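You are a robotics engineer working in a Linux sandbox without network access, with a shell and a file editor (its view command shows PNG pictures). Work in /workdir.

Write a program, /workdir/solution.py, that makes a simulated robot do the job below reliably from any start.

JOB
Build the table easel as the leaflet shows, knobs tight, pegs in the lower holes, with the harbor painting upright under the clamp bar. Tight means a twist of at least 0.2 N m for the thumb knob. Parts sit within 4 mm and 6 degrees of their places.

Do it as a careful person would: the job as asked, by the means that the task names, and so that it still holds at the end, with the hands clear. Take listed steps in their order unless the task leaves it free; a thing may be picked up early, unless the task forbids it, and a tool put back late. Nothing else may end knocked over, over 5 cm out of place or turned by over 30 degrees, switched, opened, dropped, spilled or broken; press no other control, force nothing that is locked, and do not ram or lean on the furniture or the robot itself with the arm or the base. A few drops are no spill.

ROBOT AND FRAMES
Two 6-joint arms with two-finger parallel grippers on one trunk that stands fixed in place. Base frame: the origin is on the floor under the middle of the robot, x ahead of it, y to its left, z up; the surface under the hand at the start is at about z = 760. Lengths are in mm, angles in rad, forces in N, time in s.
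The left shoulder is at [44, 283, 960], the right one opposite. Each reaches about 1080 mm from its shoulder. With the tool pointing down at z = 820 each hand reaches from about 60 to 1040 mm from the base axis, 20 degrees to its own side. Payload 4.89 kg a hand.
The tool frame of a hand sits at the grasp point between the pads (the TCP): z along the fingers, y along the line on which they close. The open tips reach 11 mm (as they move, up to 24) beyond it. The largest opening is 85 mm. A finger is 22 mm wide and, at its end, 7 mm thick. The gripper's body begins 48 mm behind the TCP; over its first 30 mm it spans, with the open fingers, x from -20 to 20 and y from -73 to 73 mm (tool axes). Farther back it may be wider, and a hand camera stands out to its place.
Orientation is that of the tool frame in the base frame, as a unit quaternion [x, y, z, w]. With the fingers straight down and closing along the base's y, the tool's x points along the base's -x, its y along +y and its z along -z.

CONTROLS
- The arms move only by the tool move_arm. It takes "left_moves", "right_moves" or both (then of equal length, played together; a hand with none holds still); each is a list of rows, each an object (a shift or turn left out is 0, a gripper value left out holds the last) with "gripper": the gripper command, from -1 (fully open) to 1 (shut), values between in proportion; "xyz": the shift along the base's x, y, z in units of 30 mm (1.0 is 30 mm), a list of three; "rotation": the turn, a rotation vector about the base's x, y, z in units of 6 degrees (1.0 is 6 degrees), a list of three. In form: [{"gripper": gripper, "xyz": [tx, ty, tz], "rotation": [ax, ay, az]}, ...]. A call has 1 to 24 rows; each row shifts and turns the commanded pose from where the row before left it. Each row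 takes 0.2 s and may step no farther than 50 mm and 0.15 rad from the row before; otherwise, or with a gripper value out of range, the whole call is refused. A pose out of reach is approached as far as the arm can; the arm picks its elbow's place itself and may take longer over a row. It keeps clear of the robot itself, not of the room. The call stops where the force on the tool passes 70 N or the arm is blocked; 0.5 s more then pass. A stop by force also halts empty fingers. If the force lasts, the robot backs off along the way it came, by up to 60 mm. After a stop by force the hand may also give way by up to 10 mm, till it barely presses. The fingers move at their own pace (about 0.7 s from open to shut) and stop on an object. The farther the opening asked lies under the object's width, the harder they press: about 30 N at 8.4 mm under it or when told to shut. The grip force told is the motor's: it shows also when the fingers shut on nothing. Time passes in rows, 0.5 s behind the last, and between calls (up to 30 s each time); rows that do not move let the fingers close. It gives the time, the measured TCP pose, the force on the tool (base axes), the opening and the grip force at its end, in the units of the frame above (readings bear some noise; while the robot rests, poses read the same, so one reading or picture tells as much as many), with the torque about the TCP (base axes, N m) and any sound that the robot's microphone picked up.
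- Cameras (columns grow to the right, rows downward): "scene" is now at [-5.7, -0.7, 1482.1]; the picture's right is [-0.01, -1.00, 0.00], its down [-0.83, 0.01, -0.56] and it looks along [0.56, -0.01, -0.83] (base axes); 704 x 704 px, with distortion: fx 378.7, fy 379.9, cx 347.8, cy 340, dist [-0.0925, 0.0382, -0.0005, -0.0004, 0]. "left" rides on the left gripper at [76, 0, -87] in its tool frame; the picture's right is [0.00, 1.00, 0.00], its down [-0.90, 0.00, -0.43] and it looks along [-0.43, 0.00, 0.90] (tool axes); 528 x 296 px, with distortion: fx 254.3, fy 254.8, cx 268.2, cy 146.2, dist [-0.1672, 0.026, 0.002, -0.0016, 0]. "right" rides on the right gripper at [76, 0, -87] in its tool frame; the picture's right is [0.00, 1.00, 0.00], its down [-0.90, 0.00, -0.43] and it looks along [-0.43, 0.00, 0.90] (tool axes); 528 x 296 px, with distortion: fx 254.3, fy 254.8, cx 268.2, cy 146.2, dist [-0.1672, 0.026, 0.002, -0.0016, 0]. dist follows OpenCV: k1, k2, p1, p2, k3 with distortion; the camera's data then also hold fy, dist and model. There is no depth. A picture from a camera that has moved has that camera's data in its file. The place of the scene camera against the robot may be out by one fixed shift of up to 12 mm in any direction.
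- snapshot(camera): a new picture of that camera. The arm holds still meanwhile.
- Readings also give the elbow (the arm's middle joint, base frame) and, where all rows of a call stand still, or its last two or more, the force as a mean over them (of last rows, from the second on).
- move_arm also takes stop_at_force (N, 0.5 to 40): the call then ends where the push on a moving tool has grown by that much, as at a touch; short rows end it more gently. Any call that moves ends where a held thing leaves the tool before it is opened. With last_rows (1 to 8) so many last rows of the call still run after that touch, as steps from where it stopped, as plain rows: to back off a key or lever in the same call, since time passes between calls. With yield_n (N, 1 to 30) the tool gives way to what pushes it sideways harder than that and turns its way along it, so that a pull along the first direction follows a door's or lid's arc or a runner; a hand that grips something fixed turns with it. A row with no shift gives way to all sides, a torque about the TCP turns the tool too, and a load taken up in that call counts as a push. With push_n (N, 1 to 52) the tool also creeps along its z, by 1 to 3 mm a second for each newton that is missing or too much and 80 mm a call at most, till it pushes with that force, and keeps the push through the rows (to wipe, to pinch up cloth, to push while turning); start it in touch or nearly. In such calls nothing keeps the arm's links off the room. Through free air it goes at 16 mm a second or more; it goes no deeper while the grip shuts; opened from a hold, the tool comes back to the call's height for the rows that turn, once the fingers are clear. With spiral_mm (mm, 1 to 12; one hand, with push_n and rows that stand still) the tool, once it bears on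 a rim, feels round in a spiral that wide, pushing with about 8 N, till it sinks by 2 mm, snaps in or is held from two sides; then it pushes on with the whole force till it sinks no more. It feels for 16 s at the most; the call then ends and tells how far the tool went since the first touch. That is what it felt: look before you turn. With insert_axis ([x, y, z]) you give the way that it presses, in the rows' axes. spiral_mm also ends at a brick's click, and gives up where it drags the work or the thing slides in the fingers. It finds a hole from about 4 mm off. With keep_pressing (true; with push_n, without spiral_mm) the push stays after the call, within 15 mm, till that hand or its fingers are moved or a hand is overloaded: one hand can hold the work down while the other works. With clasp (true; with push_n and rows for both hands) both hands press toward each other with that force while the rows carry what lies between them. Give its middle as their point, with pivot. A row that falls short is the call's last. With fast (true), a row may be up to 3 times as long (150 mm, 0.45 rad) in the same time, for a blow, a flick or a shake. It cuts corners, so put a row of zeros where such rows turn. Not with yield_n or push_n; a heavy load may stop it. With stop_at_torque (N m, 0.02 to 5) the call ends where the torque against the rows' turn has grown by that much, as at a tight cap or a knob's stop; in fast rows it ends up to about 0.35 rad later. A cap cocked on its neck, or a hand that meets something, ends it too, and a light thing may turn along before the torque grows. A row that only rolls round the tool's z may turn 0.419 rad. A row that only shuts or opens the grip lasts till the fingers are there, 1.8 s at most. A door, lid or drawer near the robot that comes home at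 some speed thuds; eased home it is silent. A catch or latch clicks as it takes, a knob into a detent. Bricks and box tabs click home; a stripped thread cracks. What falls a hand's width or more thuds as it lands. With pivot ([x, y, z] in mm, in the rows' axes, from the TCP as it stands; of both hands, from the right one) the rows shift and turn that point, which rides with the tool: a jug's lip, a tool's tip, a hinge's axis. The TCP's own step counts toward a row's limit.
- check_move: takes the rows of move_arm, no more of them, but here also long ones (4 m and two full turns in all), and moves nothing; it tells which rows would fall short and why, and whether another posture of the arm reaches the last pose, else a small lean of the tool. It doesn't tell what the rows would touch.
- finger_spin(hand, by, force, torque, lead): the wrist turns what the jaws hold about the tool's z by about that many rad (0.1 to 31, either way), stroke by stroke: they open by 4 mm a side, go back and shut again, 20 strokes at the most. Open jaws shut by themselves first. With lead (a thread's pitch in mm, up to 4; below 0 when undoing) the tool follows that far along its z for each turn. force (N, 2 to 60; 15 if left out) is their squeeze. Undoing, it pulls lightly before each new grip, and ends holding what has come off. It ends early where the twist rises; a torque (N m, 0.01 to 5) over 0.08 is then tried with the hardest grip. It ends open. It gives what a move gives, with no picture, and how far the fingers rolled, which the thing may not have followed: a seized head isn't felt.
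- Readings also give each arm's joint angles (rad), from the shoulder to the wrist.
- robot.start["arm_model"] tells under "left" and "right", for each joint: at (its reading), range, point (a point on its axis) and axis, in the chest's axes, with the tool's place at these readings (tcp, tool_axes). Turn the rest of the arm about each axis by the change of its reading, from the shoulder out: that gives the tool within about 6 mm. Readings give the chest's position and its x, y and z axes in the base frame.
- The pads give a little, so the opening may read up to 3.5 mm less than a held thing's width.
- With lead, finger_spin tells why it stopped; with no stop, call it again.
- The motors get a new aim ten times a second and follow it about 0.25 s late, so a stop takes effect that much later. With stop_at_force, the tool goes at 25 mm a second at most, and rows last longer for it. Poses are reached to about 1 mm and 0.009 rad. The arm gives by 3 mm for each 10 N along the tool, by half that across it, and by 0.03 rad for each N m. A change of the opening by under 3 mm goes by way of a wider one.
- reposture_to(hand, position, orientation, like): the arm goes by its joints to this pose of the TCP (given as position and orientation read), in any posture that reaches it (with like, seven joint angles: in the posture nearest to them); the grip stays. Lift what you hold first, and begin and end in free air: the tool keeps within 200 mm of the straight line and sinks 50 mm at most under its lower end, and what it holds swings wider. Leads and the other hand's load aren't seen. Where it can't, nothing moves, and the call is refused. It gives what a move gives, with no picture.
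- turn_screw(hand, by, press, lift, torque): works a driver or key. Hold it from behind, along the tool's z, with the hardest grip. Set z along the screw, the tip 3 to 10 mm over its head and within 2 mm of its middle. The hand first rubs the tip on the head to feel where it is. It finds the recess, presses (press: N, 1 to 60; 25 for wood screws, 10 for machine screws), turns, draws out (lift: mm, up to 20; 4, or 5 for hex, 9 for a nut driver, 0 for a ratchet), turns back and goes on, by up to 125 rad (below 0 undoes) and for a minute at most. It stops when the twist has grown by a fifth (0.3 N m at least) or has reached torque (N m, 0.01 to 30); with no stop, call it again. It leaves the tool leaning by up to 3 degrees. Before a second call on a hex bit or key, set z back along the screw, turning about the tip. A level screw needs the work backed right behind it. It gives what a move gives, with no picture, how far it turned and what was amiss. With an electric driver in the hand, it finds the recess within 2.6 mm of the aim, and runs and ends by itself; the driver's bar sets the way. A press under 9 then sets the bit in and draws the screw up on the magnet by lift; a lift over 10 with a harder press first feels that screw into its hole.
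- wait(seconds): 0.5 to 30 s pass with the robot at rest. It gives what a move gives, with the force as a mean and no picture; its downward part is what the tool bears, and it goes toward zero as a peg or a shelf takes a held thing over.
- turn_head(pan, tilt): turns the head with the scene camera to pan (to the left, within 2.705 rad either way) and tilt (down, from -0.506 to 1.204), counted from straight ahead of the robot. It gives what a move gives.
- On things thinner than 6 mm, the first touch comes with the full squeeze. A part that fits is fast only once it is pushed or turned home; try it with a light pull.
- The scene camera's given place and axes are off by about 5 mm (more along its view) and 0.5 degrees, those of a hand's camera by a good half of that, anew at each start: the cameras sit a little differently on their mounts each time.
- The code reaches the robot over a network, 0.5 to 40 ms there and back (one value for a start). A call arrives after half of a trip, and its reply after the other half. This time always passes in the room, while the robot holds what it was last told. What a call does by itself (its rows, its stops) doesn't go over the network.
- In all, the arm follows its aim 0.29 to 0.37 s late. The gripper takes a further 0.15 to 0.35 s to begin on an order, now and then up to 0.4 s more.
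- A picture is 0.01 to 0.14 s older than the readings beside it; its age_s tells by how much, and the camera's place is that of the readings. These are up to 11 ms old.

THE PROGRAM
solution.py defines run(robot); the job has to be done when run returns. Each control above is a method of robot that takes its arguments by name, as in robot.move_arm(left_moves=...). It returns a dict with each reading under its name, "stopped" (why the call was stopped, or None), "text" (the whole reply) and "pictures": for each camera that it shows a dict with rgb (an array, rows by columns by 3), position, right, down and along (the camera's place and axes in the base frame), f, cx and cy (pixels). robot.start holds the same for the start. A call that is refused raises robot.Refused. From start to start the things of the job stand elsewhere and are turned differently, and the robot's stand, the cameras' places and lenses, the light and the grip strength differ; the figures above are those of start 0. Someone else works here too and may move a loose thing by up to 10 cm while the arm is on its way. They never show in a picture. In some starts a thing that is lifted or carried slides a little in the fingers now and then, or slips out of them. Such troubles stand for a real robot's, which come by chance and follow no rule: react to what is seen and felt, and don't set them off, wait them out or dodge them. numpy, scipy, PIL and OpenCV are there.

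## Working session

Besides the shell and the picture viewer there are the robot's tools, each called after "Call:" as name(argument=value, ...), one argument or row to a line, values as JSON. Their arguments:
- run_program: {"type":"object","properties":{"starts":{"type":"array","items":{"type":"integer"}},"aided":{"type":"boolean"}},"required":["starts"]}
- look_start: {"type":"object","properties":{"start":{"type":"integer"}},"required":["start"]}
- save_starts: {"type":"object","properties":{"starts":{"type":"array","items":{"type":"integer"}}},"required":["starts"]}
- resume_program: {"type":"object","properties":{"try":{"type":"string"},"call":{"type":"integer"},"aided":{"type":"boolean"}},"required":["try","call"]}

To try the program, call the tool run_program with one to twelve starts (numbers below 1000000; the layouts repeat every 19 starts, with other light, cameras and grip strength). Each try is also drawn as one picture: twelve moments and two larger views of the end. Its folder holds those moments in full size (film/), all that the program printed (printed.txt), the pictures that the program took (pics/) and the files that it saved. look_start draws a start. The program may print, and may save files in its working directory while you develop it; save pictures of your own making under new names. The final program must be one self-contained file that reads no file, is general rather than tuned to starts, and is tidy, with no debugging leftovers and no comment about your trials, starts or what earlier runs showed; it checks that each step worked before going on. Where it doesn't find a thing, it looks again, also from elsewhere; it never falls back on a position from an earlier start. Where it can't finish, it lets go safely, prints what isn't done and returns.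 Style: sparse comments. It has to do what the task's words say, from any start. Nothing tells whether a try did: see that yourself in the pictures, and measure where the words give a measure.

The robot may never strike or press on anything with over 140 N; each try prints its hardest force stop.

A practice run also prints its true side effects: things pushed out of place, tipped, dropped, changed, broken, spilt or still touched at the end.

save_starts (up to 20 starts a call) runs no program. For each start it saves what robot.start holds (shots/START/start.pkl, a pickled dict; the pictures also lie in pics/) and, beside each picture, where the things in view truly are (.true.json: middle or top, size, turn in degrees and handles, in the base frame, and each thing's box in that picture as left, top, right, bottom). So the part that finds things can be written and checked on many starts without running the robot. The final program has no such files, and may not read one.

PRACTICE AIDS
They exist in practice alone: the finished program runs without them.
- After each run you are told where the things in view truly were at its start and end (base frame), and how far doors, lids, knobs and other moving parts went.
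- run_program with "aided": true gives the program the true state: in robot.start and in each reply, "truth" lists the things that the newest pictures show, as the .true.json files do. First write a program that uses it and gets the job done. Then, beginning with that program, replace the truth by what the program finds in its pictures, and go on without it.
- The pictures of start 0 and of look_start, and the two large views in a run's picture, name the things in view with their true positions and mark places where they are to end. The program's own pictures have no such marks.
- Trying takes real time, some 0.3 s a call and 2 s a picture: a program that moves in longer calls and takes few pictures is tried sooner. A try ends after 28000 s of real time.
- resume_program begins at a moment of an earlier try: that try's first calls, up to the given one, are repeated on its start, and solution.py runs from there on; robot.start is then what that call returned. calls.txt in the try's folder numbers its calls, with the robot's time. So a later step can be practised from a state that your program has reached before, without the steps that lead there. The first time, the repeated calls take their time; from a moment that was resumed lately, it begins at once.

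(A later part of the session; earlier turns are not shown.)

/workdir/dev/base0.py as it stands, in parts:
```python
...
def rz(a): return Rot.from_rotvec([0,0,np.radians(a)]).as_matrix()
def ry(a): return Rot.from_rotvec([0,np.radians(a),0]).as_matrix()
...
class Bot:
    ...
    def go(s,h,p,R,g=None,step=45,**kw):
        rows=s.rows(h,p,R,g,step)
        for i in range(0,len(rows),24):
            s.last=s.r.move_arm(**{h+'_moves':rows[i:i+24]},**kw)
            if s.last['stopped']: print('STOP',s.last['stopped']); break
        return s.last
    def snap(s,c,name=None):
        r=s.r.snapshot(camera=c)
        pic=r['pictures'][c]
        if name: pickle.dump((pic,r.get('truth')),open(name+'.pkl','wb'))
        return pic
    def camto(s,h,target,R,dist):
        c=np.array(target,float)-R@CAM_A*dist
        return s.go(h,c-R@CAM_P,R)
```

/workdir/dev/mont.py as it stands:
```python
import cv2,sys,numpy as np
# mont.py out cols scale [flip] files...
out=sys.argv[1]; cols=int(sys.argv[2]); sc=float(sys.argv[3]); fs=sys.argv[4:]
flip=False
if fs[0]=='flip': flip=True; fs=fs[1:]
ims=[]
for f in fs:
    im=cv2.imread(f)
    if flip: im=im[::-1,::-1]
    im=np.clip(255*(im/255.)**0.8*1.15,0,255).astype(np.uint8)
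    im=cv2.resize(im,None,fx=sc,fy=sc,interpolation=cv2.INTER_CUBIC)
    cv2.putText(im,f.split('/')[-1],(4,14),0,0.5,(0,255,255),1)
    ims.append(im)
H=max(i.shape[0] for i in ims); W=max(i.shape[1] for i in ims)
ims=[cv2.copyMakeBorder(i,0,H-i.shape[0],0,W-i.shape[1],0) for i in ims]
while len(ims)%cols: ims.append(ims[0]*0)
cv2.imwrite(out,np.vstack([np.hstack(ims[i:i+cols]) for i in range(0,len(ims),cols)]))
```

View /workdir/pics/m.png

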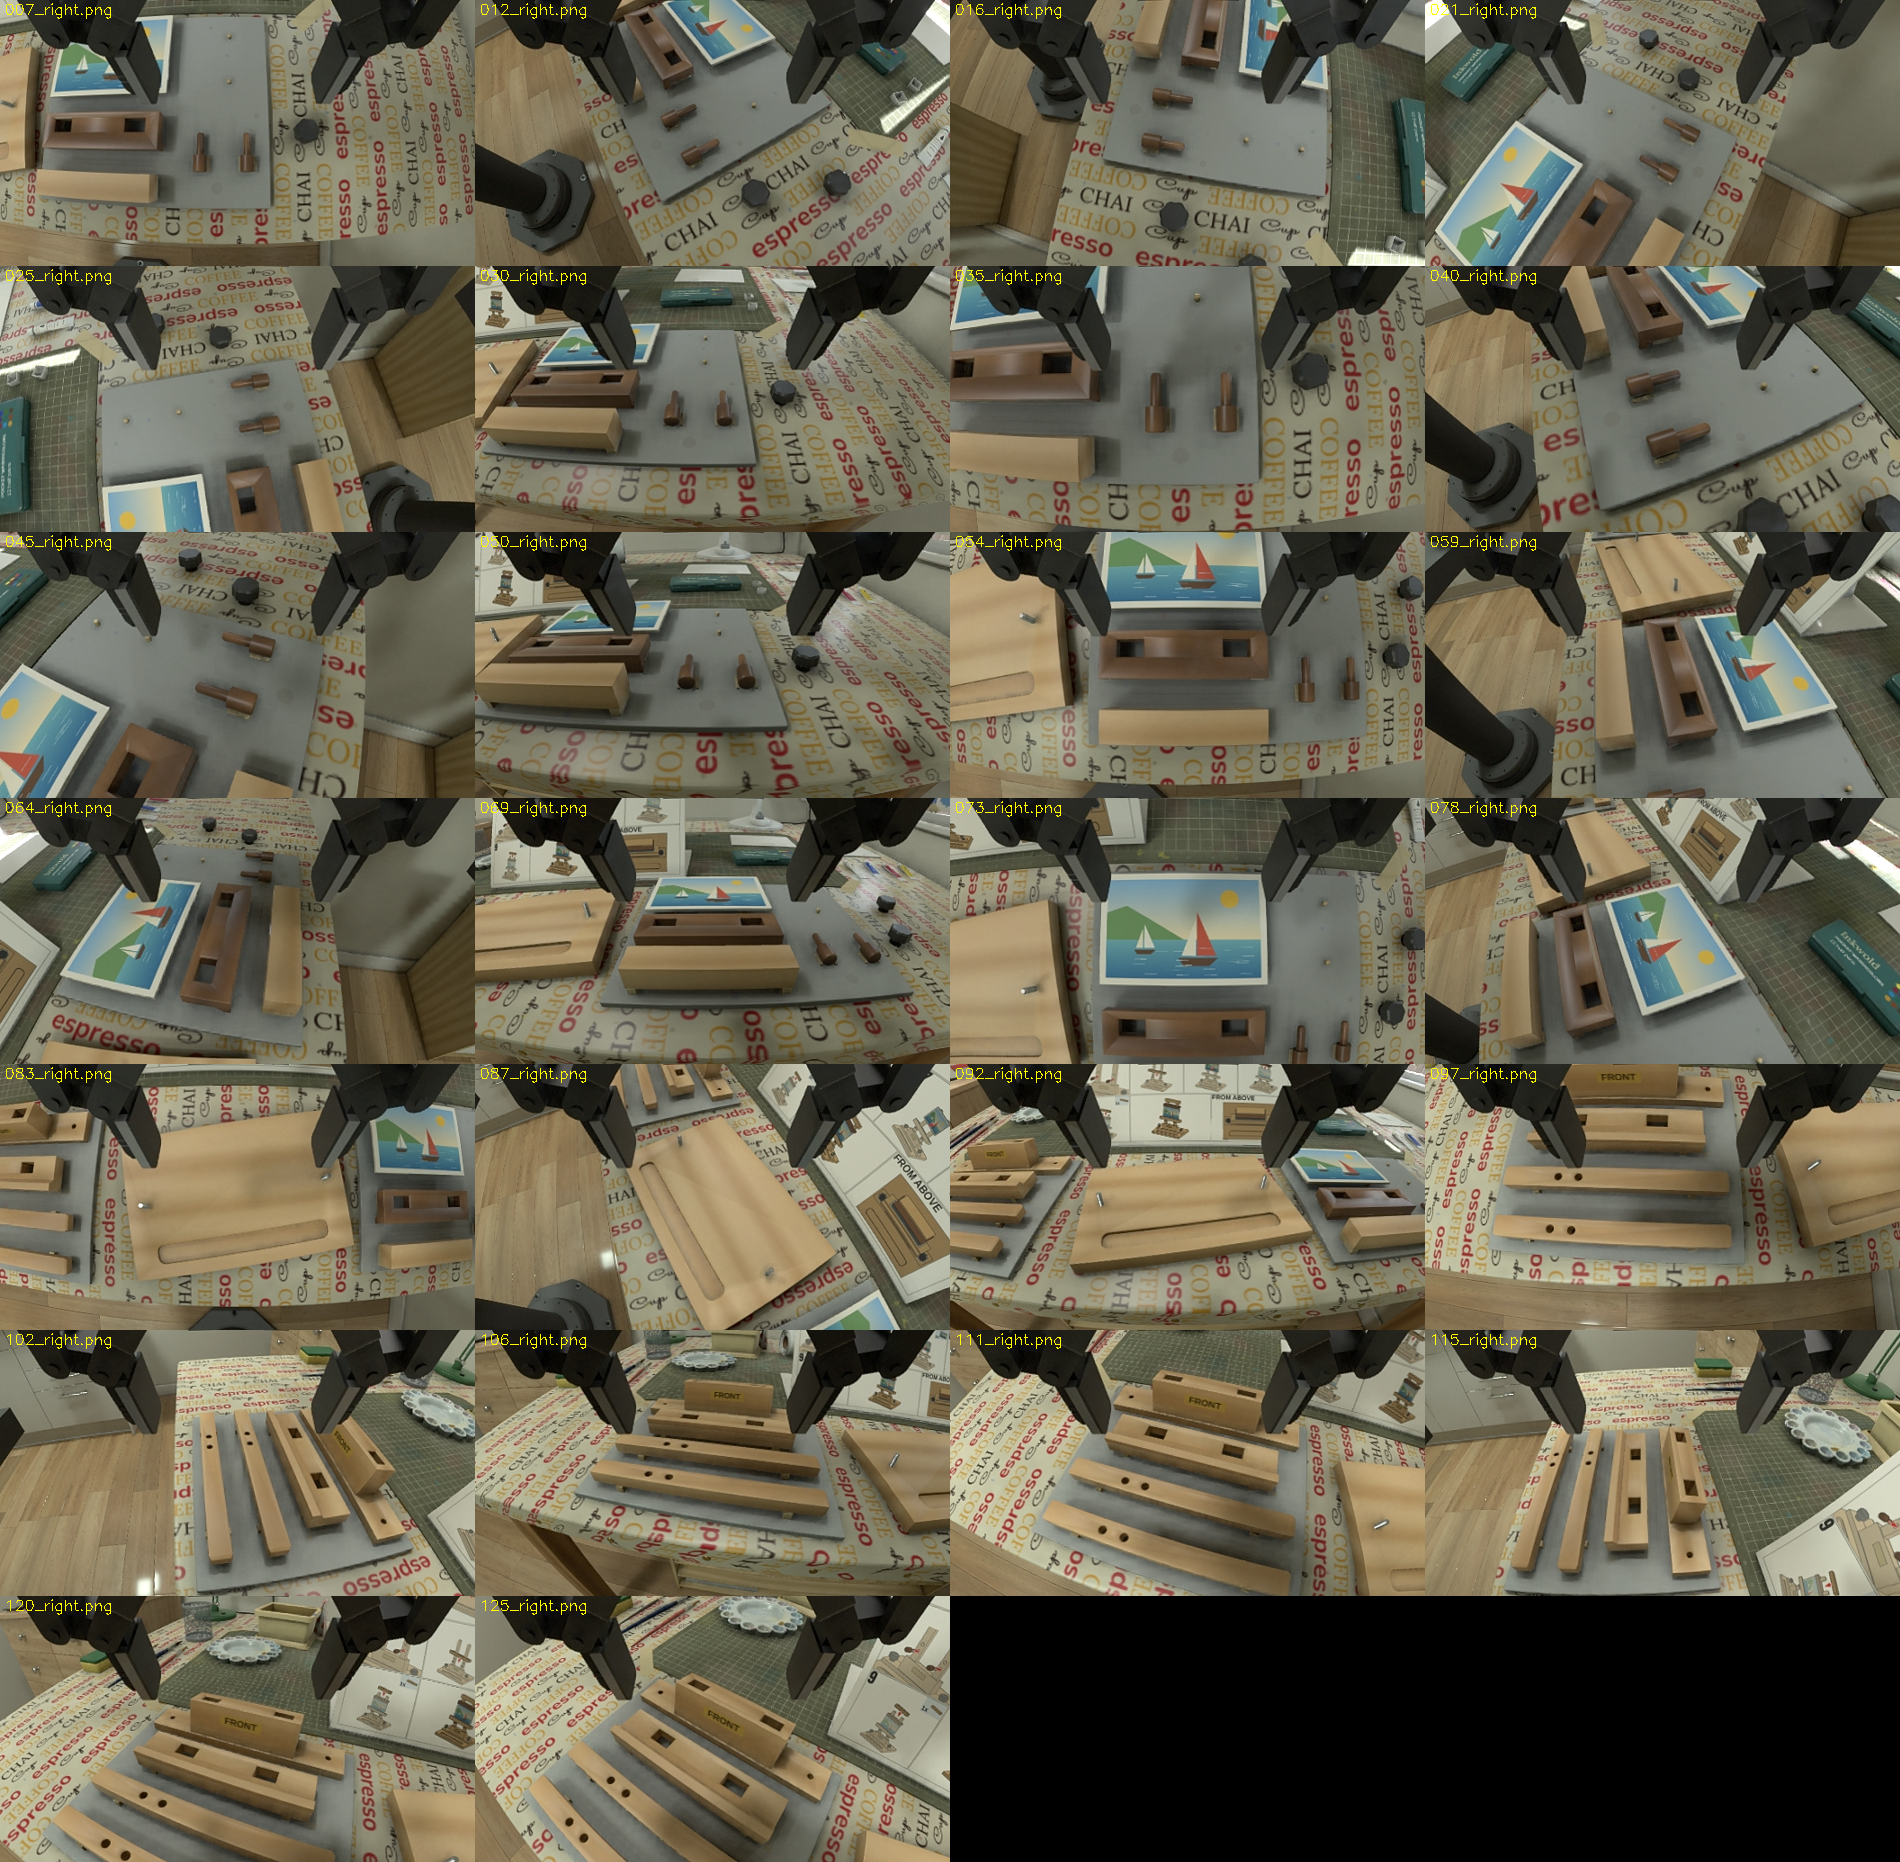

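```bash
cd /workdir; cat > dev/p1_geom.py <<'EOF'
"""Builds the table easel: finds the parts with the hand cameras and joins them in the leaflet's order."""
import itertools

import cv2
import numpy as np
from scipy import ndimage
from scipy.optimize import least_squares
from scipy.spatial.transform import Rotation

X, Y, Z = np.eye(3)
DOWN = np.diag([-1.0, 1.0, -1.0])
CAMERA_AT = np.array([76.0, 0.0, -87.0])
CAMERA_PITCH = 25.53


class Trouble(Exception):
    """A step could not be finished."""


# ---------------------------------------------------------------- geometry

def vec(*values):
    return np.array(values, float)


def unit(v):
    return np.asarray(v, float) / np.linalg.norm(v)


def turn(axis, degrees):
    return Rotation.from_rotvec(unit(axis) * np.radians(degrees)).as_matrix()


def rotvec(rotation):
    return Rotation.from_matrix(rotation).as_rotvec()


def angle_of(rotation):
    return np.degrees(np.linalg.norm(rotvec(rotation)))


def wrap(degrees):
    return (degrees + 180.0) % 360.0 - 180.0


def pose(position=(0, 0, 0), rotation=None):
    T = np.eye(4)
    T[:3, 3] = position
    if rotation is not None:
        T[:3, :3] = rotation
    return T


def inv(T):
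    return pose(-T[:3, :3].T @ T[:3, 3], T[:3, :3].T)


def apply(T, points):
    return np.asarray(points, float) @ T[:3, :3].T + T[:3, 3]


def shifted(T, shift):
    return pose(T[:3, 3] + shift, T[:3, :3])


def small(step):
    return pose(step[:3], Rotation.from_rotvec(step[3:6]).as_matrix())


def axes(y, z):
    z = unit(z)
    y = unit(y - z * (y @ z))
    return np.column_stack([np.cross(y, z), y, z])


def heading(v):
    return np.degrees(np.arctan2(v[1], v[0]))


def gap(A, B):
    return np.linalg.norm(A[:3, 3] - B[:3, 3]), angle_of(A[:3, :3].T @ B[:3, :3])


_c, _s = np.cos(np.radians(CAMERA_PITCH)), np.sin(np.radians(CAMERA_PITCH))
MOUNT = pose(CAMERA_AT, np.column_stack([Y, [-_c, 0, -_s], [-_s, 0, _c]]))
EOF
cat > dev/cal0.py <<'EOF'
import sys,json,glob
sys.path.insert(0,'/workdir/dev')
from p1_geom import *
class V:
    def __init__(s,f):
        d=json.load(open(f[:-4]+'.json')); s.name=f.split('/')[-1][:3]
        s.rgb=cv2.imread(f)[:,:,::-1].copy()
        R=np.column_stack([d['right'],d['down'],d['along']]); R=Rotation.from_matrix(R).as_matrix()
        s.T0=pose(d['position'],R); s.T=s.T0.copy()
        s.K=np.array([[d['f'],0,d['cx']],[0,d['fy'],d['cy']],[0,0,1]]); s.dist=np.array(d['dist'],float)
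        s.mask=np.ones(s.rgb.shape[:2],np.uint8)
        cv2.fillPoly(s.mask,[np.array([[0,296],[25,255],[70,235],[115,200],[150,175],[190,175],[190,230],[160,296]]),np.array([[528,296],[515,255],[460,230],[420,200],[395,175],[350,175],[350,235],[375,296]])],0)
    def project(s,P):
        q=apply(inv(s.T),P); z=np.maximum(q[...,2],1e-3); x=q[...,0]/z; y=q[...,1]/z
        r2=np.minimum(x*x+y*y,4); k1,k2,p1,p2,k3=s.dist; f=1+r2*(k1+r2*(k2+r2*k3))
        u=x*f+2*p1*x*y+p2*(r2+2*x*x); v=y*f+p1*(r2+2*y*y)+2*p2*x*y
        return np.stack([u*s.K[0,0]+s.K[0,2],v*s.K[1,1]+s.K[1,2]],-1)
    def rays(s,uv):
        n=cv2.undistortPointsIter(np.asarray(uv,float).reshape(-1,1,2),s.K,s.dist,None,None,(3,30,1e-9)).reshape(-1,2)
        return np.column_stack([n,np.ones(len(n))])
    def ortho(s,G):
        uv=s.project(G).astype(np.float32)
        return cv2.remap(s.rgb,uv,None,cv2.INTER_CUBIC), cv2.remap(s.mask,uv,None,cv2.INTER_NEAREST)
def grid(x0,x1,y0,y1,z,res=1.):
    xs=np.arange(x1,x0,-res); ys=np.arange(y1,y0,-res)
    return np.stack([*np.meshgrid(xs,ys,indexing='ij'),np.full((len(xs),len(ys)),z)],-1)
def calibrate(vs,iters=3):
    par=np.zeros(9); par[6]=760
    for it in range(iters):
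        G=grid(450,950,-700,600,par[6]); O=[]
        for v in vs:
            o,m=v.ortho(G); m[np.linalg.norm(G-v.T[:3,3],axis=-1)>420]=0
            g=cv2.GaussianBlur(o[:,:,1].astype(np.float32),(0,0),0.8)
            O.append((g,cv2.erode(m,np.ones((41,41),np.uint8))))
        M=[]
        for i,j in itertools.combinations(range(len(vs)),2):
            m=O[i][1]&O[j][1]
            if m.sum()<2000: continue
            pts=cv2.goodFeaturesToTrack(O[i][0],60,0.05,14,mask=m,blockSize=9)
            if pts is None: continue
            A=[];B=[];h=11;s=9 if it==0 else 3
            for c,r in pts.reshape(-1,2).astype(int):
                if min(r,c)<22 or r>G.shape[0]-22 or c>G.shape[1]-22: continue
                res=cv2.matchTemplate(O[j][0][r-h-s:r+h+s+1,c-h-s:c+h+s+1],O[i][0][r-h:r+h+1,c-h:c+h+1],cv2.TM_CCOEFF_NORMED)
                a,b=np.unravel_index(res.argmax(),res.shape)
                if res[a,b]<0.88 or a in(0,2*s) or b in (0,2*s): continue
                q=res[a-1:a+2,b-1:b+2].astype(float)
                g=np.array([q[2,1]-q[0,1],q[1,2]-q[1,0]])/2; xy=(q[2,2]+q[0,0]-q[0,2]-q[2,0])/4
                H=np.array([[q[2,1]+q[0,1]-2*q[1,1],xy],[xy,q[1,2]+q[1,0]-2*q[1,1]]])
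                if np.linalg.eigvalsh(H)[1]>-0.02: continue
                d=np.array([a-s,b-s])-np.linalg.solve(H,g)
                A.append(G[r,c]);B.append(G[r,c]-[d[0],d[1],0])
            if len(A)>=3: M.append((i,j,vs[i].rays(vs[i].project(np.array(A))),vs[j].rays(vs[j].project(np.array(B)))))
        def res(p,split=False):
            D=small(p[:6]); out=[]
            def hit(v,r):
                T=v.T0@D; d=r@T[:3,:3].T; return (T[:3,3]+d*((p[6]-T[2,3])/d[:,2])[:,None])[:,:2]
            for i,j,a,b in M: out.append(hit(vs[i],a)-hit(vs[j],b))
            return out if split else np.concatenate(out).ravel()
        r=least_squares(res,par,loss='cauchy',f_scale=1 if it==0 else .3,x_scale=[1,1,1,.003,.003,.003,1,1,1]); par=r.x
        print(len(r.fun)//2,np.median(np.abs(r.fun)).round(3),par[:3].round(2),np.degrees(par[3:6]).round(3),par[6].round(2))
        for v in vs: v.T=v.T0@small(par[:6])
    return par,M,res(par,True)
if __name__=='__main__':
    fs=sorted(glob.glob('runs/003_start0/pics/*right.png'))[1:]
    vs=[V(f) for f in fs]
    par,M,R=calibrate(vs); np.save('dev/cal003.npy',par)
    print(' '.join('%d-%d:%s'%(m[0],m[1],np.median(r,0).round(1)) for m,r in zip(M,R) if len(r)>20))
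    for sub in ([0,1,3],[0,2,4,5],[0,1,2,3,4,5],[16,17,18,19,20,21]):
        vs=[V(fs[i]) for i in sub]; print(sub); calibrate(vs,2)
EOF
time python3 dev/cal0.py
```

```text
2458 0.245 [ 2.19  2.2  -2.4 ] [-0.293 -0.084  0.064] 759.6
2468 0.212 [ 2.18  2.16 -2.44] [-0.308 -0.078  0.059] 759.61
2462 0.211 [ 2.18  2.15 -2.45] [-0.311 -0.078  0.059] 759.61
0-1:[ 0.  -0.4] 0-2:[ 0.1 -0. ] 0-3:[ 0.1 -0. ] 0-4:[ 0.  -0.4] 0-5:[ 0.1 -0.2] 0-6:[-0.1 -0.8] 0-9:[ 0.  -0.2] 0-10:[ 0.1 -0.4] 1-2:[0.2 0.3] 1-3:[0.  0.5] 1-5:[0.2 0.3] 1-8:[0.3 0. ] 1-10:[ 0.2 -0.1] 1-14:[ 0.5 -0.2] 2-3:[-0.2  0.2] 2-4:[-0.1 -0.1] 2-5:[0.  0.1] 2-7:[-0.1 -0.4] 2-10:[ 0.  -0.4] 2-15:[-0.1  0.3] 3-4:[-0.1 -0.5] 3-8:[ 0.2 -0.4] 3-10:[ 0.2 -0.3] 4-5:[0.1 0.2] 4-6:[-0.  -0.4] 4-9:[0.  0.2] 4-10:[0.2 0. ] 5-6:[-0.2 -0.6] 5-8:[ 0.1 -0.3] 5-9:[-0.1 -0.1] 5-10:[-0.  -0.3] 6-9:[0.1 0.6] 6-10:[0.2 0.1] 8-10:[ 0.1 -0. ] 9-10:[ 0.1 -0.1] 10-13:[-0.3  0.1] 10-18:[-0.1  0.1] 16-18:[-0.4  0.1] 19-21:[0.7 0.7] 19-22:[0.5 0.7] 19-24:[0.3 0.7] 19-25:[0.5 0.6] 21-22:[-0.2 -0.1] 21-24:[-0.5 -0.2] 21-25:[-0.3 -0.2] 22-24:[-0.2 -0.1] 22-25:[-0.  -0.1] 24-25:[ 0.2 -0.1]
[0, 1, 3]
92 0.131 [ 0.44  2.51 17.09] [-0.204  0.342 -0.767] 760.21
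76 0.091 [  1.59   2.7  -11.24] [-0.2    0.082 -0.207] 759.97
[0, 2, 4, 5]
205 0.136 [ 2.17  1.79 -4.25] [-0.367 -0.066  0.   ] 759.32
212 0.114 [ 1.99  1.92 -5.48] [-0.355 -0.032  0.026] 759.38
[0, 1, 2, 3, 4, 5]
438 0.2 [ 1.99  2.1  -2.91] [-0.299 -0.025 -0.061] 759.54
449 0.14 [ 2.02  2.05 -4.95] [-0.316 -0.038 -0.012] 759.45
[16, 17, 18, 19, 20, 21]
192 0.307 [ 2.41  2.07 -1.93] [-0.343 -0.102  0.044] 759.24
208 0.244 [ 2.45  1.96 -1.77] [-0.334 -0.085  0.07 ] 759.02
real	0m49.915s
user	0m46.515s
sys	0m4.444s
```

```bash
cd /workdir; cat > dev/orth.py <<'EOF'
import sys; sys.path.insert(0,'/workdir/dev')
from cal0 import *
def load(run='003',cal='dev/cal003.npy',cam='right'):
    par=np.load(cal); vs={}
    for f in sorted(glob.glob(f'runs/{run}_start*/pics/*{cam}.png')):
        v=V(f); v.T=v.T0@small(par[:6]); vs[v.name]=v
    return vs
def plane(v,o,u,w,ur,wr,sc=5,tick=10):
    us=np.arange(ur[0],ur[1],1/sc); ws=np.arange(wr[1],wr[0],-1/sc)
    G=np.asarray(o,float)+us[None,:,None]*np.asarray(u)+ws[:,None,None]*np.asarray(w)
    im,_=v.ortho(G); im=np.clip(255*(im/255.)**0.75*1.15,0,255).astype(np.uint8)[:,:,::-1].copy()
    for t in range(int(np.ceil(ur[0]/tick))*tick,int(ur[1]),tick):
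        x=int(round((t-ur[0])*sc)); cv2.line(im,(x,0),(x,8),(255,0,0)); cv2.putText(im,str(t),(x-10,20),0,.38,(255,0,0),1)
    for t in range(int(np.ceil(wr[0]/tick))*tick,int(wr[1]),tick):
        y=int(round((wr[1]-t)*sc)); cv2.line(im,(0,y),(8,y),(255,0,0)); cv2.putText(im,str(t),(10,y+4),0,.38,(255,0,0),1)
    return im
def stack(ims,f):
    W=max(i.shape[1] for i in ims)
    cv2.imwrite(f,np.vstack([cv2.copyMakeBorder(i,0,3,0,W-i.shape[1],0) for i in ims]))
EOF
python3 - <<'EOF'
import sys; sys.path.insert(0,'/workdir/dev')
from orth import *
vs=load()
u=turn(Z,-92)@X; w=turn(Z,-92)@Y
ims=[plane(vs['097'],[572,324,790],u,w,(-130,130),(-18,18),6),
 plane(vs['125'],[685,320,795],u,w,(-130,130),(-32,32),6),
 plane(vs['125'],[752,318,821],u,w,(-130,130),(-25,30),6),
 plane(vs['054'],[642,-250,790],-Y,X,(-130,130),(-28,28),6),
 plane(vs['035'],[621,-389,775],X,Y,(-130,130),(-40,40),6)]
stack(ims,'pics/m.png')
EOF
```

```text
(no output)
```

View /workdir/pics/m.png

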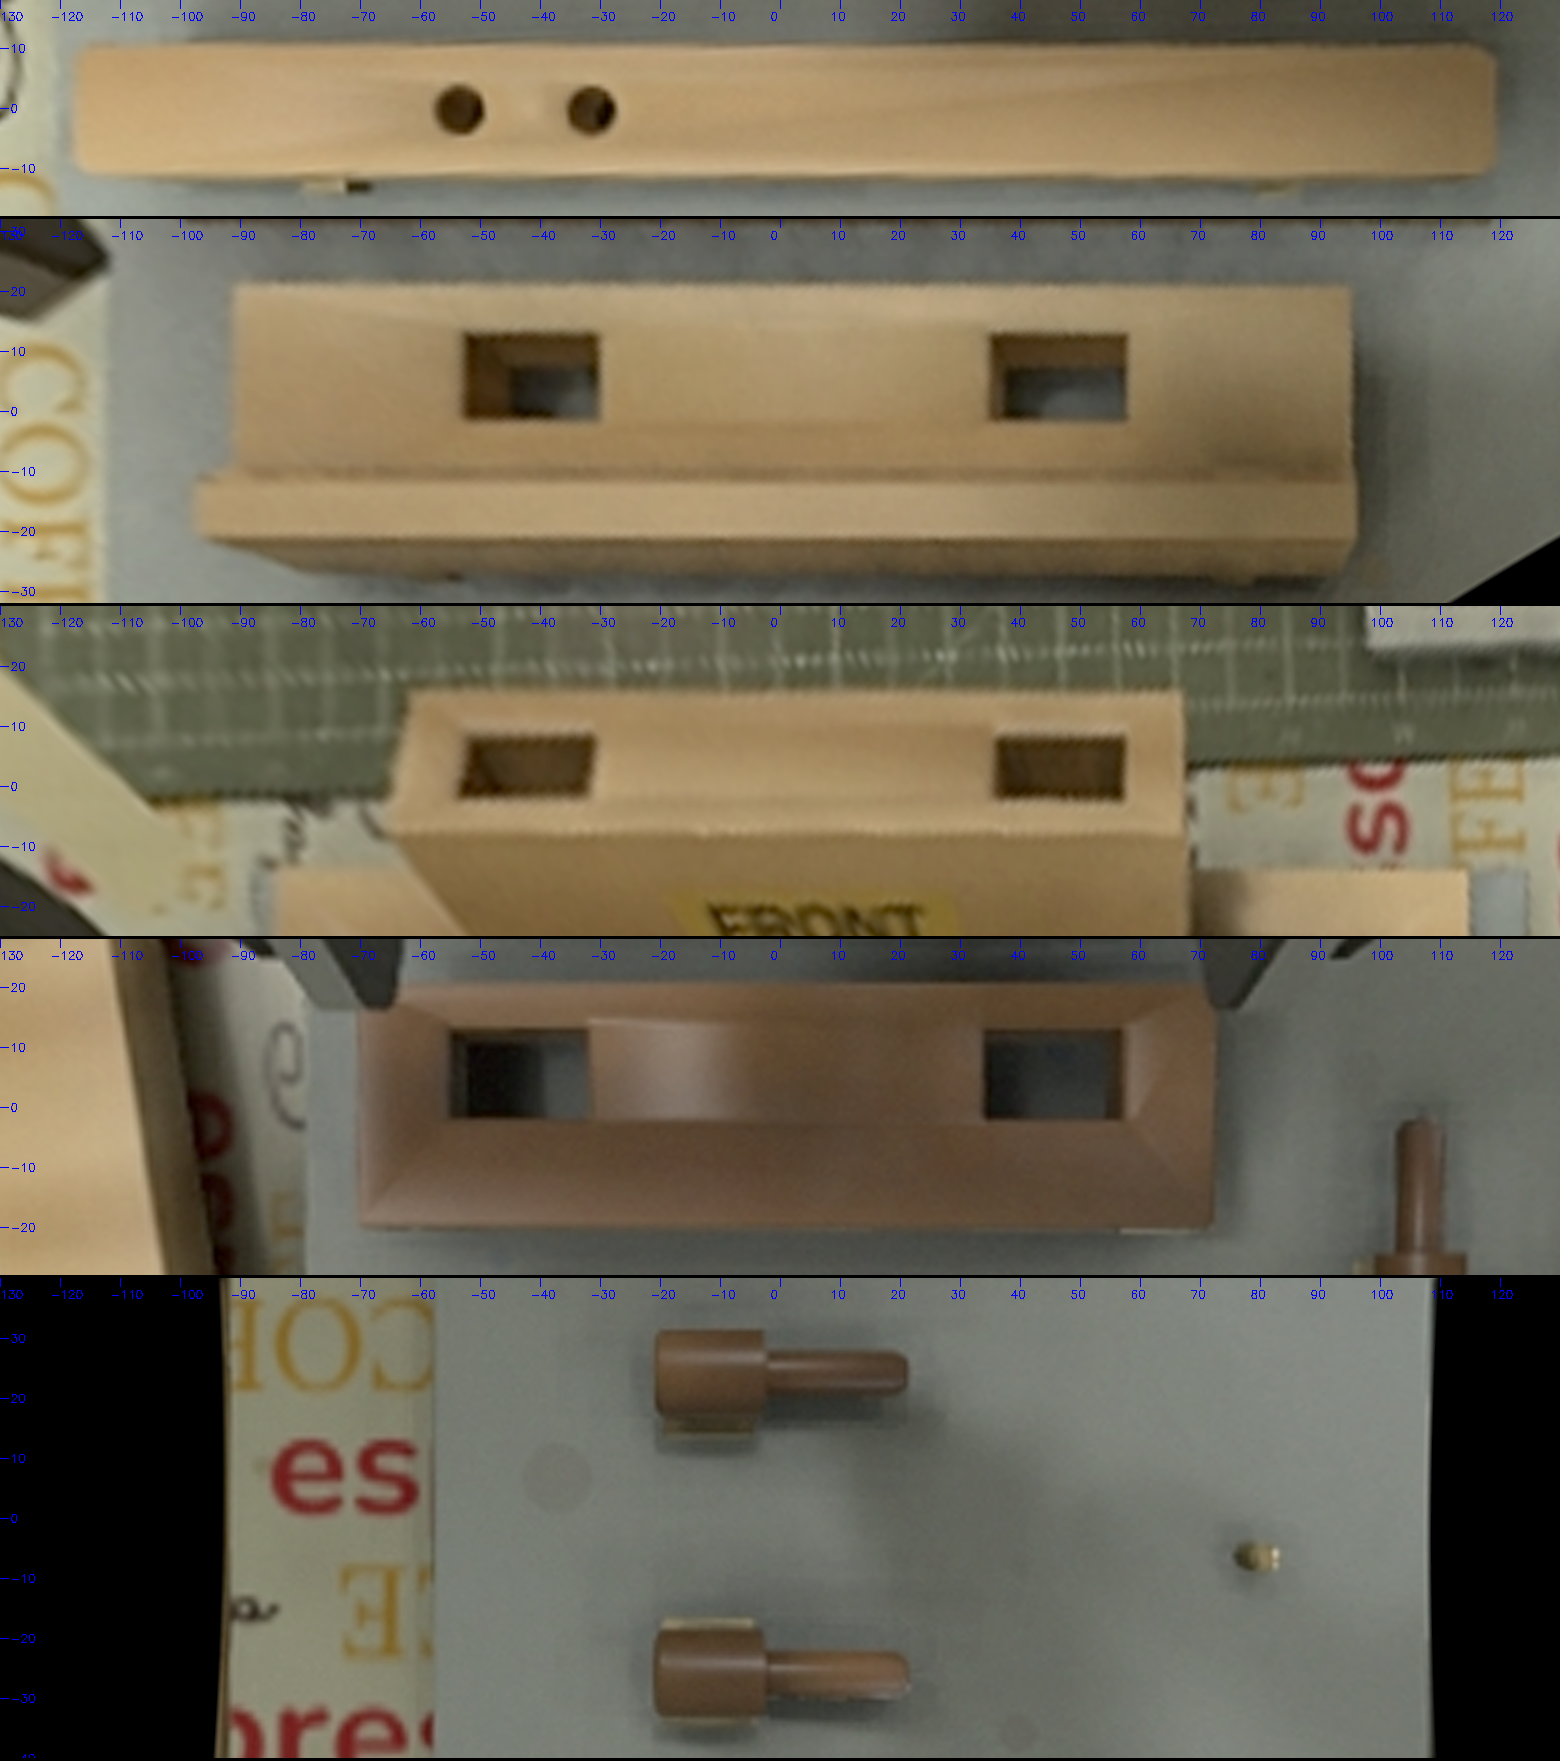

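```bash
cd /workdir; cat > dev/p2_kin.py <<'EOF'


# ---------------------------------------------------------------- kinematics

def spin(axis, angle):
    K = np.array([[0, -axis[2], axis[1]], [axis[2], 0, -axis[0]], [-axis[1], axis[0], 0]])
    return np.eye(3) + np.sin(angle) * K + (1 - np.cos(angle)) * K @ K


def cross(a, b):
    return vec(a[1] * b[2] - a[2] * b[1], a[2] * b[0] - a[0] * b[2], a[0] * b[1] - a[1] * b[0])


def signed_angle(a, b, axis):
    return np.arctan2(cross(a, b) @ axis, a @ b - (a @ axis) * (b @ axis))


class Chain:
    """One arm: a vertical joint, three parallel joints and two more in the wrist."""

    MOVING = [0, 1, 3, 4, 5, 6]

    def __init__(self, model, chest):
        self.at = np.array(model["at"])[self.MOVING]
        self.limits = np.array(model["range"])[self.MOVING]
        self.points = np.array(model["point"])[self.MOVING] + chest
        self.axes = np.array([unit(a) for a in np.array(model["axis"])[self.MOVING]])
        tool_axes = Rotation.from_matrix(np.array(model["tool_axes"]).T).as_matrix()
        self.tool = pose(np.array(model["tcp"]) + chest, tool_axes)
        p, w = self.points, self.axes
        self.wrist = p[5] + w[5] * ((p[4] - p[5]) @ w[5])

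    def links(self, q):
        frames, T = [], np.eye(4)
        for w, p, angle in zip(self.axes, self.points, q - self.at):
            R = spin(w, angle)
            T = T @ pose(p - R @ p, R)
            frames.append(T)
        return frames

    def forward(self, q):
        return self.links(q)[-1] @ self.tool

    def solve(self, tool):
        """Joint angles in the arm's starting posture, or None."""
        p, w = self.points, self.axes
        n = w[1]
        G = tool @ inv(self.tool)
        wrist = apply(G, self.wrist) - p[0]
        offset, radius = n @ (self.wrist - p[0]), np.hypot(wrist[0], wrist[1])
        if radius < abs(offset) + 60:
            return None
        side = np.sign(cross(self.wrist - p[0], n)[2])
        facing = np.arctan2(wrist[1], wrist[0]) + side * np.arccos(offset / radius)
        d1 = (facing - np.arctan2(n[1], n[0])) * np.sign(w[0, 2])
        R1 = spin(w[0], d1)
        wrist, R = R1.T @ wrist + p[0], R1.T @ G[:3, :3]
        roll_axis = R @ w[5]
        bend_axis = cross(n, roll_axis) * np.sign(cross(n, w[5]) @ w[4])
        if np.linalg.norm(bend_axis) < 1e-3:
            return None
        pitch = signed_angle(w[4], bend_axis, n)
        R234 = spin(n, pitch)
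        upper, fore, span = (v - n * (v @ n) for v in (
            p[2] - p[1], p[4] - p[2], wrist - R234 @ (self.wrist - p[4]) - p[1]))
        cosine = (span @ span - upper @ upper - fore @ fore) / (2 * np.linalg.norm(upper) * np.linalg.norm(fore))
        if abs(cosine) > 1:
            return None
        bent = signed_angle(upper, fore, n)
        d3 = np.sign(bent) * np.arccos(cosine) - bent
        d2 = signed_angle(upper + spin(n, d3) @ fore, span, n)
        d5 = signed_angle(w[5], R234.T @ roll_axis, w[4])
        d6 = signed_angle(w[4], spin(w[4], d5).T @ R234.T @ R @ w[4], w[5])
        q = self.at + vec(d1, d2, d3 * np.sign(w[2] @ n), (pitch - d2 - d3) * np.sign(w[3] @ n), d5, d6)
        middle = self.limits.mean(1)
        return middle + (q - middle + np.pi) % (2 * np.pi) - np.pi

    def margin(self, q):
        """How far, in rad, the posture is from a joint's end, a straight elbow or a straight wrist."""
        if q is None:
            return -1.0
        ends = np.minimum(q - self.limits[:, 0], self.limits[:, 1] - q)
        return min(ends.min(), q[2] - 0.15, abs(np.sin(q[4])) - 0.15)
EOF
python3 - <<'EOF'
import pickle,time
exec(open('dev/p1_geom.py').read()+open('dev/p2_kin.py').read())
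st=pickle.load(open('shots/0/start.pkl','rb'))
for h in ['left','right']:
    c=Chain(st['arm_model'][h],np.array(st['chest position']))
    print(c.wrist,c.solve(c.tool),c.at)
    rng=np.random.default_rng(0); t=time.time(); bad=0
    for i in range(200):
        q=c.at+rng.uniform(-.9,.9,6)*[1,.6,1,1.5,1.5,3]
        qq=c.solve(c.forward(q))
        if qq is None or np.abs(qq-q).max()>0.01: bad+=1
    print(bad,(time.time()-t)/200)
c=Chain(st['arm_model']['right'],np.array(st['chest position']))
R=turn(Z,-70)@turn(Y,25.5-35)@DOWN
print(c.solve(pose(np.array([620,-385,775])-R@np.array([-0.431,0,0.902])*160-R@CAMERA_AT,R)).round(3))
EOF
cat dev/base0.py > solution.py; cat >> solution.py <<'EOF'
def run(robot):
    b=Bot(robot)
    def pr(t,r,h='right'): print(t,r['time'],r[h+'_position'],r[h+'_orientation'],r[h+'_contact_force'],r[h+'_ft_torque'],r[h+'_width'],r[h+'_gripper_force'],r['stopped'])
    def cam(t,h='right'):
        p=b.snap(h); print(t,p['position'],p['along'],p['right'],p['age_s'])
    pr('go',b.go('right',[620,-300,950],DOWN)); cam('a'); cam('b')
    for i in range(2): pr('wait',robot.wait(seconds=0.5))
    cam('c')
    for d in [0,0,.3,.3,.3,.3,1,1,-1,-1,-.3,-.3,3,-3,30,-30]:
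        r=b.last=robot.move_arm(right_moves=[{'xyz':[d/30,0,0]}]); print(d,r['right_position'],r['right_orientation'])
    for g in [-.5,0,.5,.8,1,-1]:
        r=robot.move_arm(right_moves=[{'gripper':g}]); print(g,r['time'],r['right_width'],r['right_gripper_force']); b.snap('right')
    # side views of the left hand
    b.go('left',[620,100,1000],DOWN)
    Rs=rz(90)@ry(-50)@DOWN
    b.camto('right',[610,100,1060],Rs,260); b.snap('right')
    b.go('left',[620,100,1000],rz(90)@DOWN); b.snap('right')
    for g in [0,1]:
        robot.move_arm(left_moves=[{'gripper':g}]); b.snap('right')
    b.go('left',[620,100,1000],rz(-90)@DOWN,-1); b.snap('right')
    # under the painting
    b.go('left',[560,300,1000],DOWN)
    b.go('right',[700,-400,950],rz(90)@ry(-30)@DOWN)
    b.camto('right',[736,-270,778],rz(110)@ry(-45)@DOWN,200); b.snap('right')
    b.go('right',[600,-300,980],DOWN)
    # parts in the hand
    def show(h,o,p,yaw,R0=None,z=970):
        R=rz(yaw)@(DOWN if R0 is None else R0)
        b.go(h,[p[0],p[1],880],R,-0.5 if h=='right' else -0.6); b.go(h,p,R)
        b.last=r=robot.move_arm(**{h+'_moves':[{'gripper':1}]}); pr('grip',r,h)
        b.go(h,[p[0],p[1],z],R); pr('weight',robot.wait(seconds=2),h)
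        s=1 if h=='left' else -1
        c=np.array([620,s*60,1000.])
        b.go(h,c,R)
        b.camto(o,c+[0,0,-10],rz(s*60)@ry(-62)@DOWN,260); b.snap(o)
        b.go(h,c,rz(s*-30)@R); b.snap(o)
        b.go(h,c,rz(s*60)@ry(50)@rz(-s*60)@rz(s*60)@R); b.snap(o)
        b.go(h,c,R)
        b.go(o,[560,-s*300,1000],DOWN)
        b.go(h,[p[0],p[1],z],R); b.go(h,np.array(p)+[0,0,10],R); b.go(h,np.array(p)+[0,0,.5],R,step=5)
        b.last=robot.move_arm(**{h+'_moves':[{'gripper':-.6}]}); b.go(h,[p[0],p[1],950],R)
    show('right','left',[642,-250,798],90)
    show('right','left',[583,-250,802],90)
    show('left','right',[685,320,802],-92)
    show('left','right',[757,318,815],-2,ry(12)@rz(-90)@DOWN)
EOF
```

```text
[ 634.48999889  216.51000111 1275.811108  ] [0.11903    0.27157063 1.54043212 1.8121939  1.5708     0.11868   ] [0.11903 0.27157 1.54043 1.81218 1.5708  0.11868]
0 0.0013156569004058839
[ 510.36998965 -231.44001381 1315.43451499] [ 0.11833    -0.03821807  1.78687985  1.74904688  1.57045     0.11868002] [ 0.11833 -0.03822  1.78687  1.74899  1.57045  0.11868]
5 0.0009204018115997315
[-0.11   0.404  1.987  2.465  1.719  1.107]
```

Call:
run_program(
  starts=[0],
  aided=true,
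)

```text
start 0: the program ran to its end; ended at 186 s after 126 calls; force stops 2, the hardest at 73 N; side effects: none; picture: runs/004_start0/film.png
truly, at the start (base frame, mm): easel base middle [660.0, -2.0, 779.0], turned -81.0 degrees; socket rail middle [752.0, 318.0, 796.0], turned -92.0 degrees; easel post middle [572.0, 324.0, 783.0], turned -92.0 degrees; stop peg middle [621.0, -364.0, 775.0], turned -90.0 degrees; easel post middle [625.0, 322.0, 783.0], turned -92.0 degrees; stop peg middle [621.0, -414.0, 775.0], turned -90.0 degrees; easel ledge middle [685.0, 320.0, 787.0], turned -92.0 degrees; harbor painting middle [736.0, -250.0, 782.0], turned -90.0 degrees; clamp bar middle [642.0, -250.0, 780.0], turned -90.0 degrees; top rail middle [583.0, -250.0, 787.0], turned -90.0 degrees; thumb knob middle [724.0, -518.0, 770.0], turned 167.0 degrees; thumb knob middle [644.0, -480.0, 770.0], turned -20.0 degrees; easel post board middle [663.0, 321.0, 768.0], turned -92.0 degrees; easel knob board middle [678.0, -300.0, 770.0], turned -90.0 degrees; easel leaflet middle [922.0, 0.0, 895.0], turned -90.0 degrees
truly, at the end (base frame, mm): easel base middle [660.0, -2.0, 779.0], turned -81.0 degrees; socket rail middle [752.0, 319.0, 796.0], turned -92.0 degrees; easel post middle [572.0, 324.0, 783.0], turned -92.0 degrees; stop peg middle [621.0, -364.0, 775.0], turned -90.0 degrees; easel post middle [625.0, 322.0, 783.0], turned -92.0 degrees; stop peg middle [621.0, -414.0, 775.0], turned -90.0 degrees; easel ledge middle [686.0, 320.0, 787.0], turned -92.0 degrees; harbor painting middle [736.0, -250.0, 782.0], turned -90.0 degrees; clamp bar middle [614.0, -251.0, 788.0], turned -90.0 degrees; top rail middle [587.0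, -250.0, 787.0], turned -90.0 degrees; thumb knob middle [724.0, -518.0, 770.0], turned 167.0 degrees; thumb knob middle [644.0, -480.0, 770.0], turned -20.0 degrees; easel post board middle [663.0, 321.0, 768.0], turned -92.0 degrees; easel knob board middle [678.0, -300.0, 770.0], turned -90.0 degrees; medium round brush middle [940.0, 565.0, 765.0], turned 2.0 degrees; easel leaflet middle [922.0, 0.0, 895.0], turned -90.0 degrees
truly, parts that move: watercolour set lid turns from 0 (shut) to 184 (open) degrees: -0 at the start, -0 to -0 on the way, -0 at the end
00.8 1035.9] [ 4.289e-01  4.000e-04 -9.034e-01] [0.0015 1.     0.0011] 0.088
wait 2.7 [619.6, -299.6, 949.4] [0.0, 1.0, 0.0, 0.0] [-0.4, -0.2, 0.3] [0.0, 0.0, 0.01] 85.2 0.1 None
wait 3.7 [619.6, -299.6, 949.4] [0.0, 1.0, 0.0, 0.0] [0.3, 0.3, 0.0] [0.0, -0.01, -0.02] 85.2 0.1 None
c [ 543.3 -300.6 1036. ] [ 0.4312  0.     -0.9023] [1.3e-03 1.0e+00 5.0e-04] 0.092
0 [619.6, -299.6, 949.4] [0.0, 1.0, 0.0, 0.0]
0 [619.6, -299.6, 949.4] [0.0, 1.0, 0.0, 0.0]
0.3 [619.6, -299.6, 949.4] [0.0, 1.0, 0.0, 0.0]
0.3 [620.7, -299.7, 949.3] [0.0, 1.0, 0.0, 0.0]
0.3 [620.7, -299.7, 949.3] [0.0, 1.0, 0.0, 0.0]
0.3 [620.7, -299.7, 949.3] [0.0, 1.0, 0.0, 0.0]
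1 [622.4, -299.8, 949.6] [0.0, 1.0, 0.0, 0.0]
1 [623.4, -299.6, 949.6] [0.0, 1.0, 0.0, 0.0]
-1 [622.3, -299.7, 950.4] [0.0, 1.0, 0.0, 0.0]
-1 [621.4, -299.5, 950.5] [0.0, 1.0, 0.0, 0.0]
-0.3 [621.4, -299.5, 950.5] [0.0, 1.0, 0.0, 0.0]
-0.3 [620.7, -299.4, 950.5] [0.0, 1.0, 0.0, 0.0]
3 [623.6, -299.6, 949.6] [0.0, 1.0, 0.0, 0.0]
-3 [620.7, -300.3, 950.3] [0.0, 1.0, 0.0, 0.0]
30 [651.5, -300.4, 949.9] [0.0, 1.0, 0.0, -0.001]
-30 [620.2, -299.2, 949.4] [0.0, 1.0, 0.0, 0.001]
-0.5 19.7 64.3 0.1
0 21.2 42.5 0.0
0.5 22.8 20.7 0.1
0.8 24.1 8.4 0.0
1 25.4 0.0 24.3
-1 27.2 85.2 0.1
grip 61.4 [641.6, -250.4, 798.3] [0.708, -0.706, -0.001, -0.001] [-0.4, -0.2, -0.5] [0.01, -0.04, -0.02] 40.7 29.9 None
weight 65.4 [643.0, -249.5, 969.5] [-0.705, 0.709, -0.001, -0.002] [-0.1, -0.3, -0.6] [0.02, -0.02, 0.02] 40.7 29.4 None
grip 92.2 [582.8, -250.5, 800.7] [-0.706, 0.708, 0.002, 0.001] [-0.8, 0.0, -0.2] [0.02, 0.02, -0.02] 28.1 30.3 None
weight 96.2 [582.2, -250.8, 969.3] [0.71, -0.705, -0.001, 0.003] [0.3, 0.2, -0.2] [0.03, 0.0, 0.01] 28.1 29.9 None
STOP stopped in row 4 (right hand): the force on the tool passed its limit at 70 N (the readings are from after the stop); the commanded pose is now the measured one
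STOP stopped in row 7 (right hand): the force on the tool passed its limit at 73 N (the readings are from after the stop); the commanded pose is now the measured one
grip 127.0 [684.7, 321.0, 803.5] [0.72, 0.694, 0.002, -0.002] [-0.7, 0.0, -0.3] [0.08, 0.0, 0.01] 44.4 29.7 None
weight 131.1 [685.4, 319.7, 969.3] [0.717, 0.697, -0.002, -0.001] [-0.2, 0.4, -0.1] [-0.05, 0.01, 0.0] 44.4 29.5 None
grip 158.6 [757.5, 317.8, 813.6] [0.716, 0.69, -0.074, -0.075] [-0.2, 0.3, -0.1] [-0.03, -0.01, 0.03] 30.1 30.0 None
weight 162.6 [757.7, 316.0, 968.9] [0.716, 0.69, -0.071, -0.074] [-0.5, -0.1, -0.7] [-0.01, 0.01, 0.01] 30.1 29.8 None
```

```bash
cd /workdir; head -4 runs/004_start0/printed.txt; ls runs/004_start0/pics | grep png | tr '\n' ' '; python3 dev/mont.py pics/m.png 3 1.2 flip $(ls runs/004_start0/pics/*.png | tail -n +13 | head -18)
```

```text
go 1.6 [619.5, -299.6, 949.4] [0.0, 1.0, 0.001, -0.002] [0.3, 0.2, -0.2] [0.03, 0.01, 0.03] 85.2 0.0 None
a [ 543.5 -300.7 1036. ] [ 4.285e-01  6.000e-04 -9.036e-01] [0.0015 1.     0.0013] 0.081
b [ 543.5 -300.8 1035.9] [ 4.289e-01  4.000e-04 -9.034e-01] [0.0015 1.     0.0011] 0.088
wait 2.7 [619.6, -299.6, 949.4] [0.0, 1.0, 0.0, 0.0] [-0.4, -0.2, 0.3] [0.0, 0.0, 0.01] 85.2 0.1 None
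000_left.png 000_right.png 000_scene.png 002_right.png 003_right.png 006_right.png 027_right.png 029_right.png 032_right.png 034_right.png 036_right.png 038_right.png 042_right.png 045_right.png 047_right.png 049_right.png 052_right.png 057_right.png 069_left.png 071_left.png 074_left.png 093_left.png 095_left.png 098_left.png 117_right.png 119_right.png 121_right.png 139_right.png 142_right.png 144_right.png 
```

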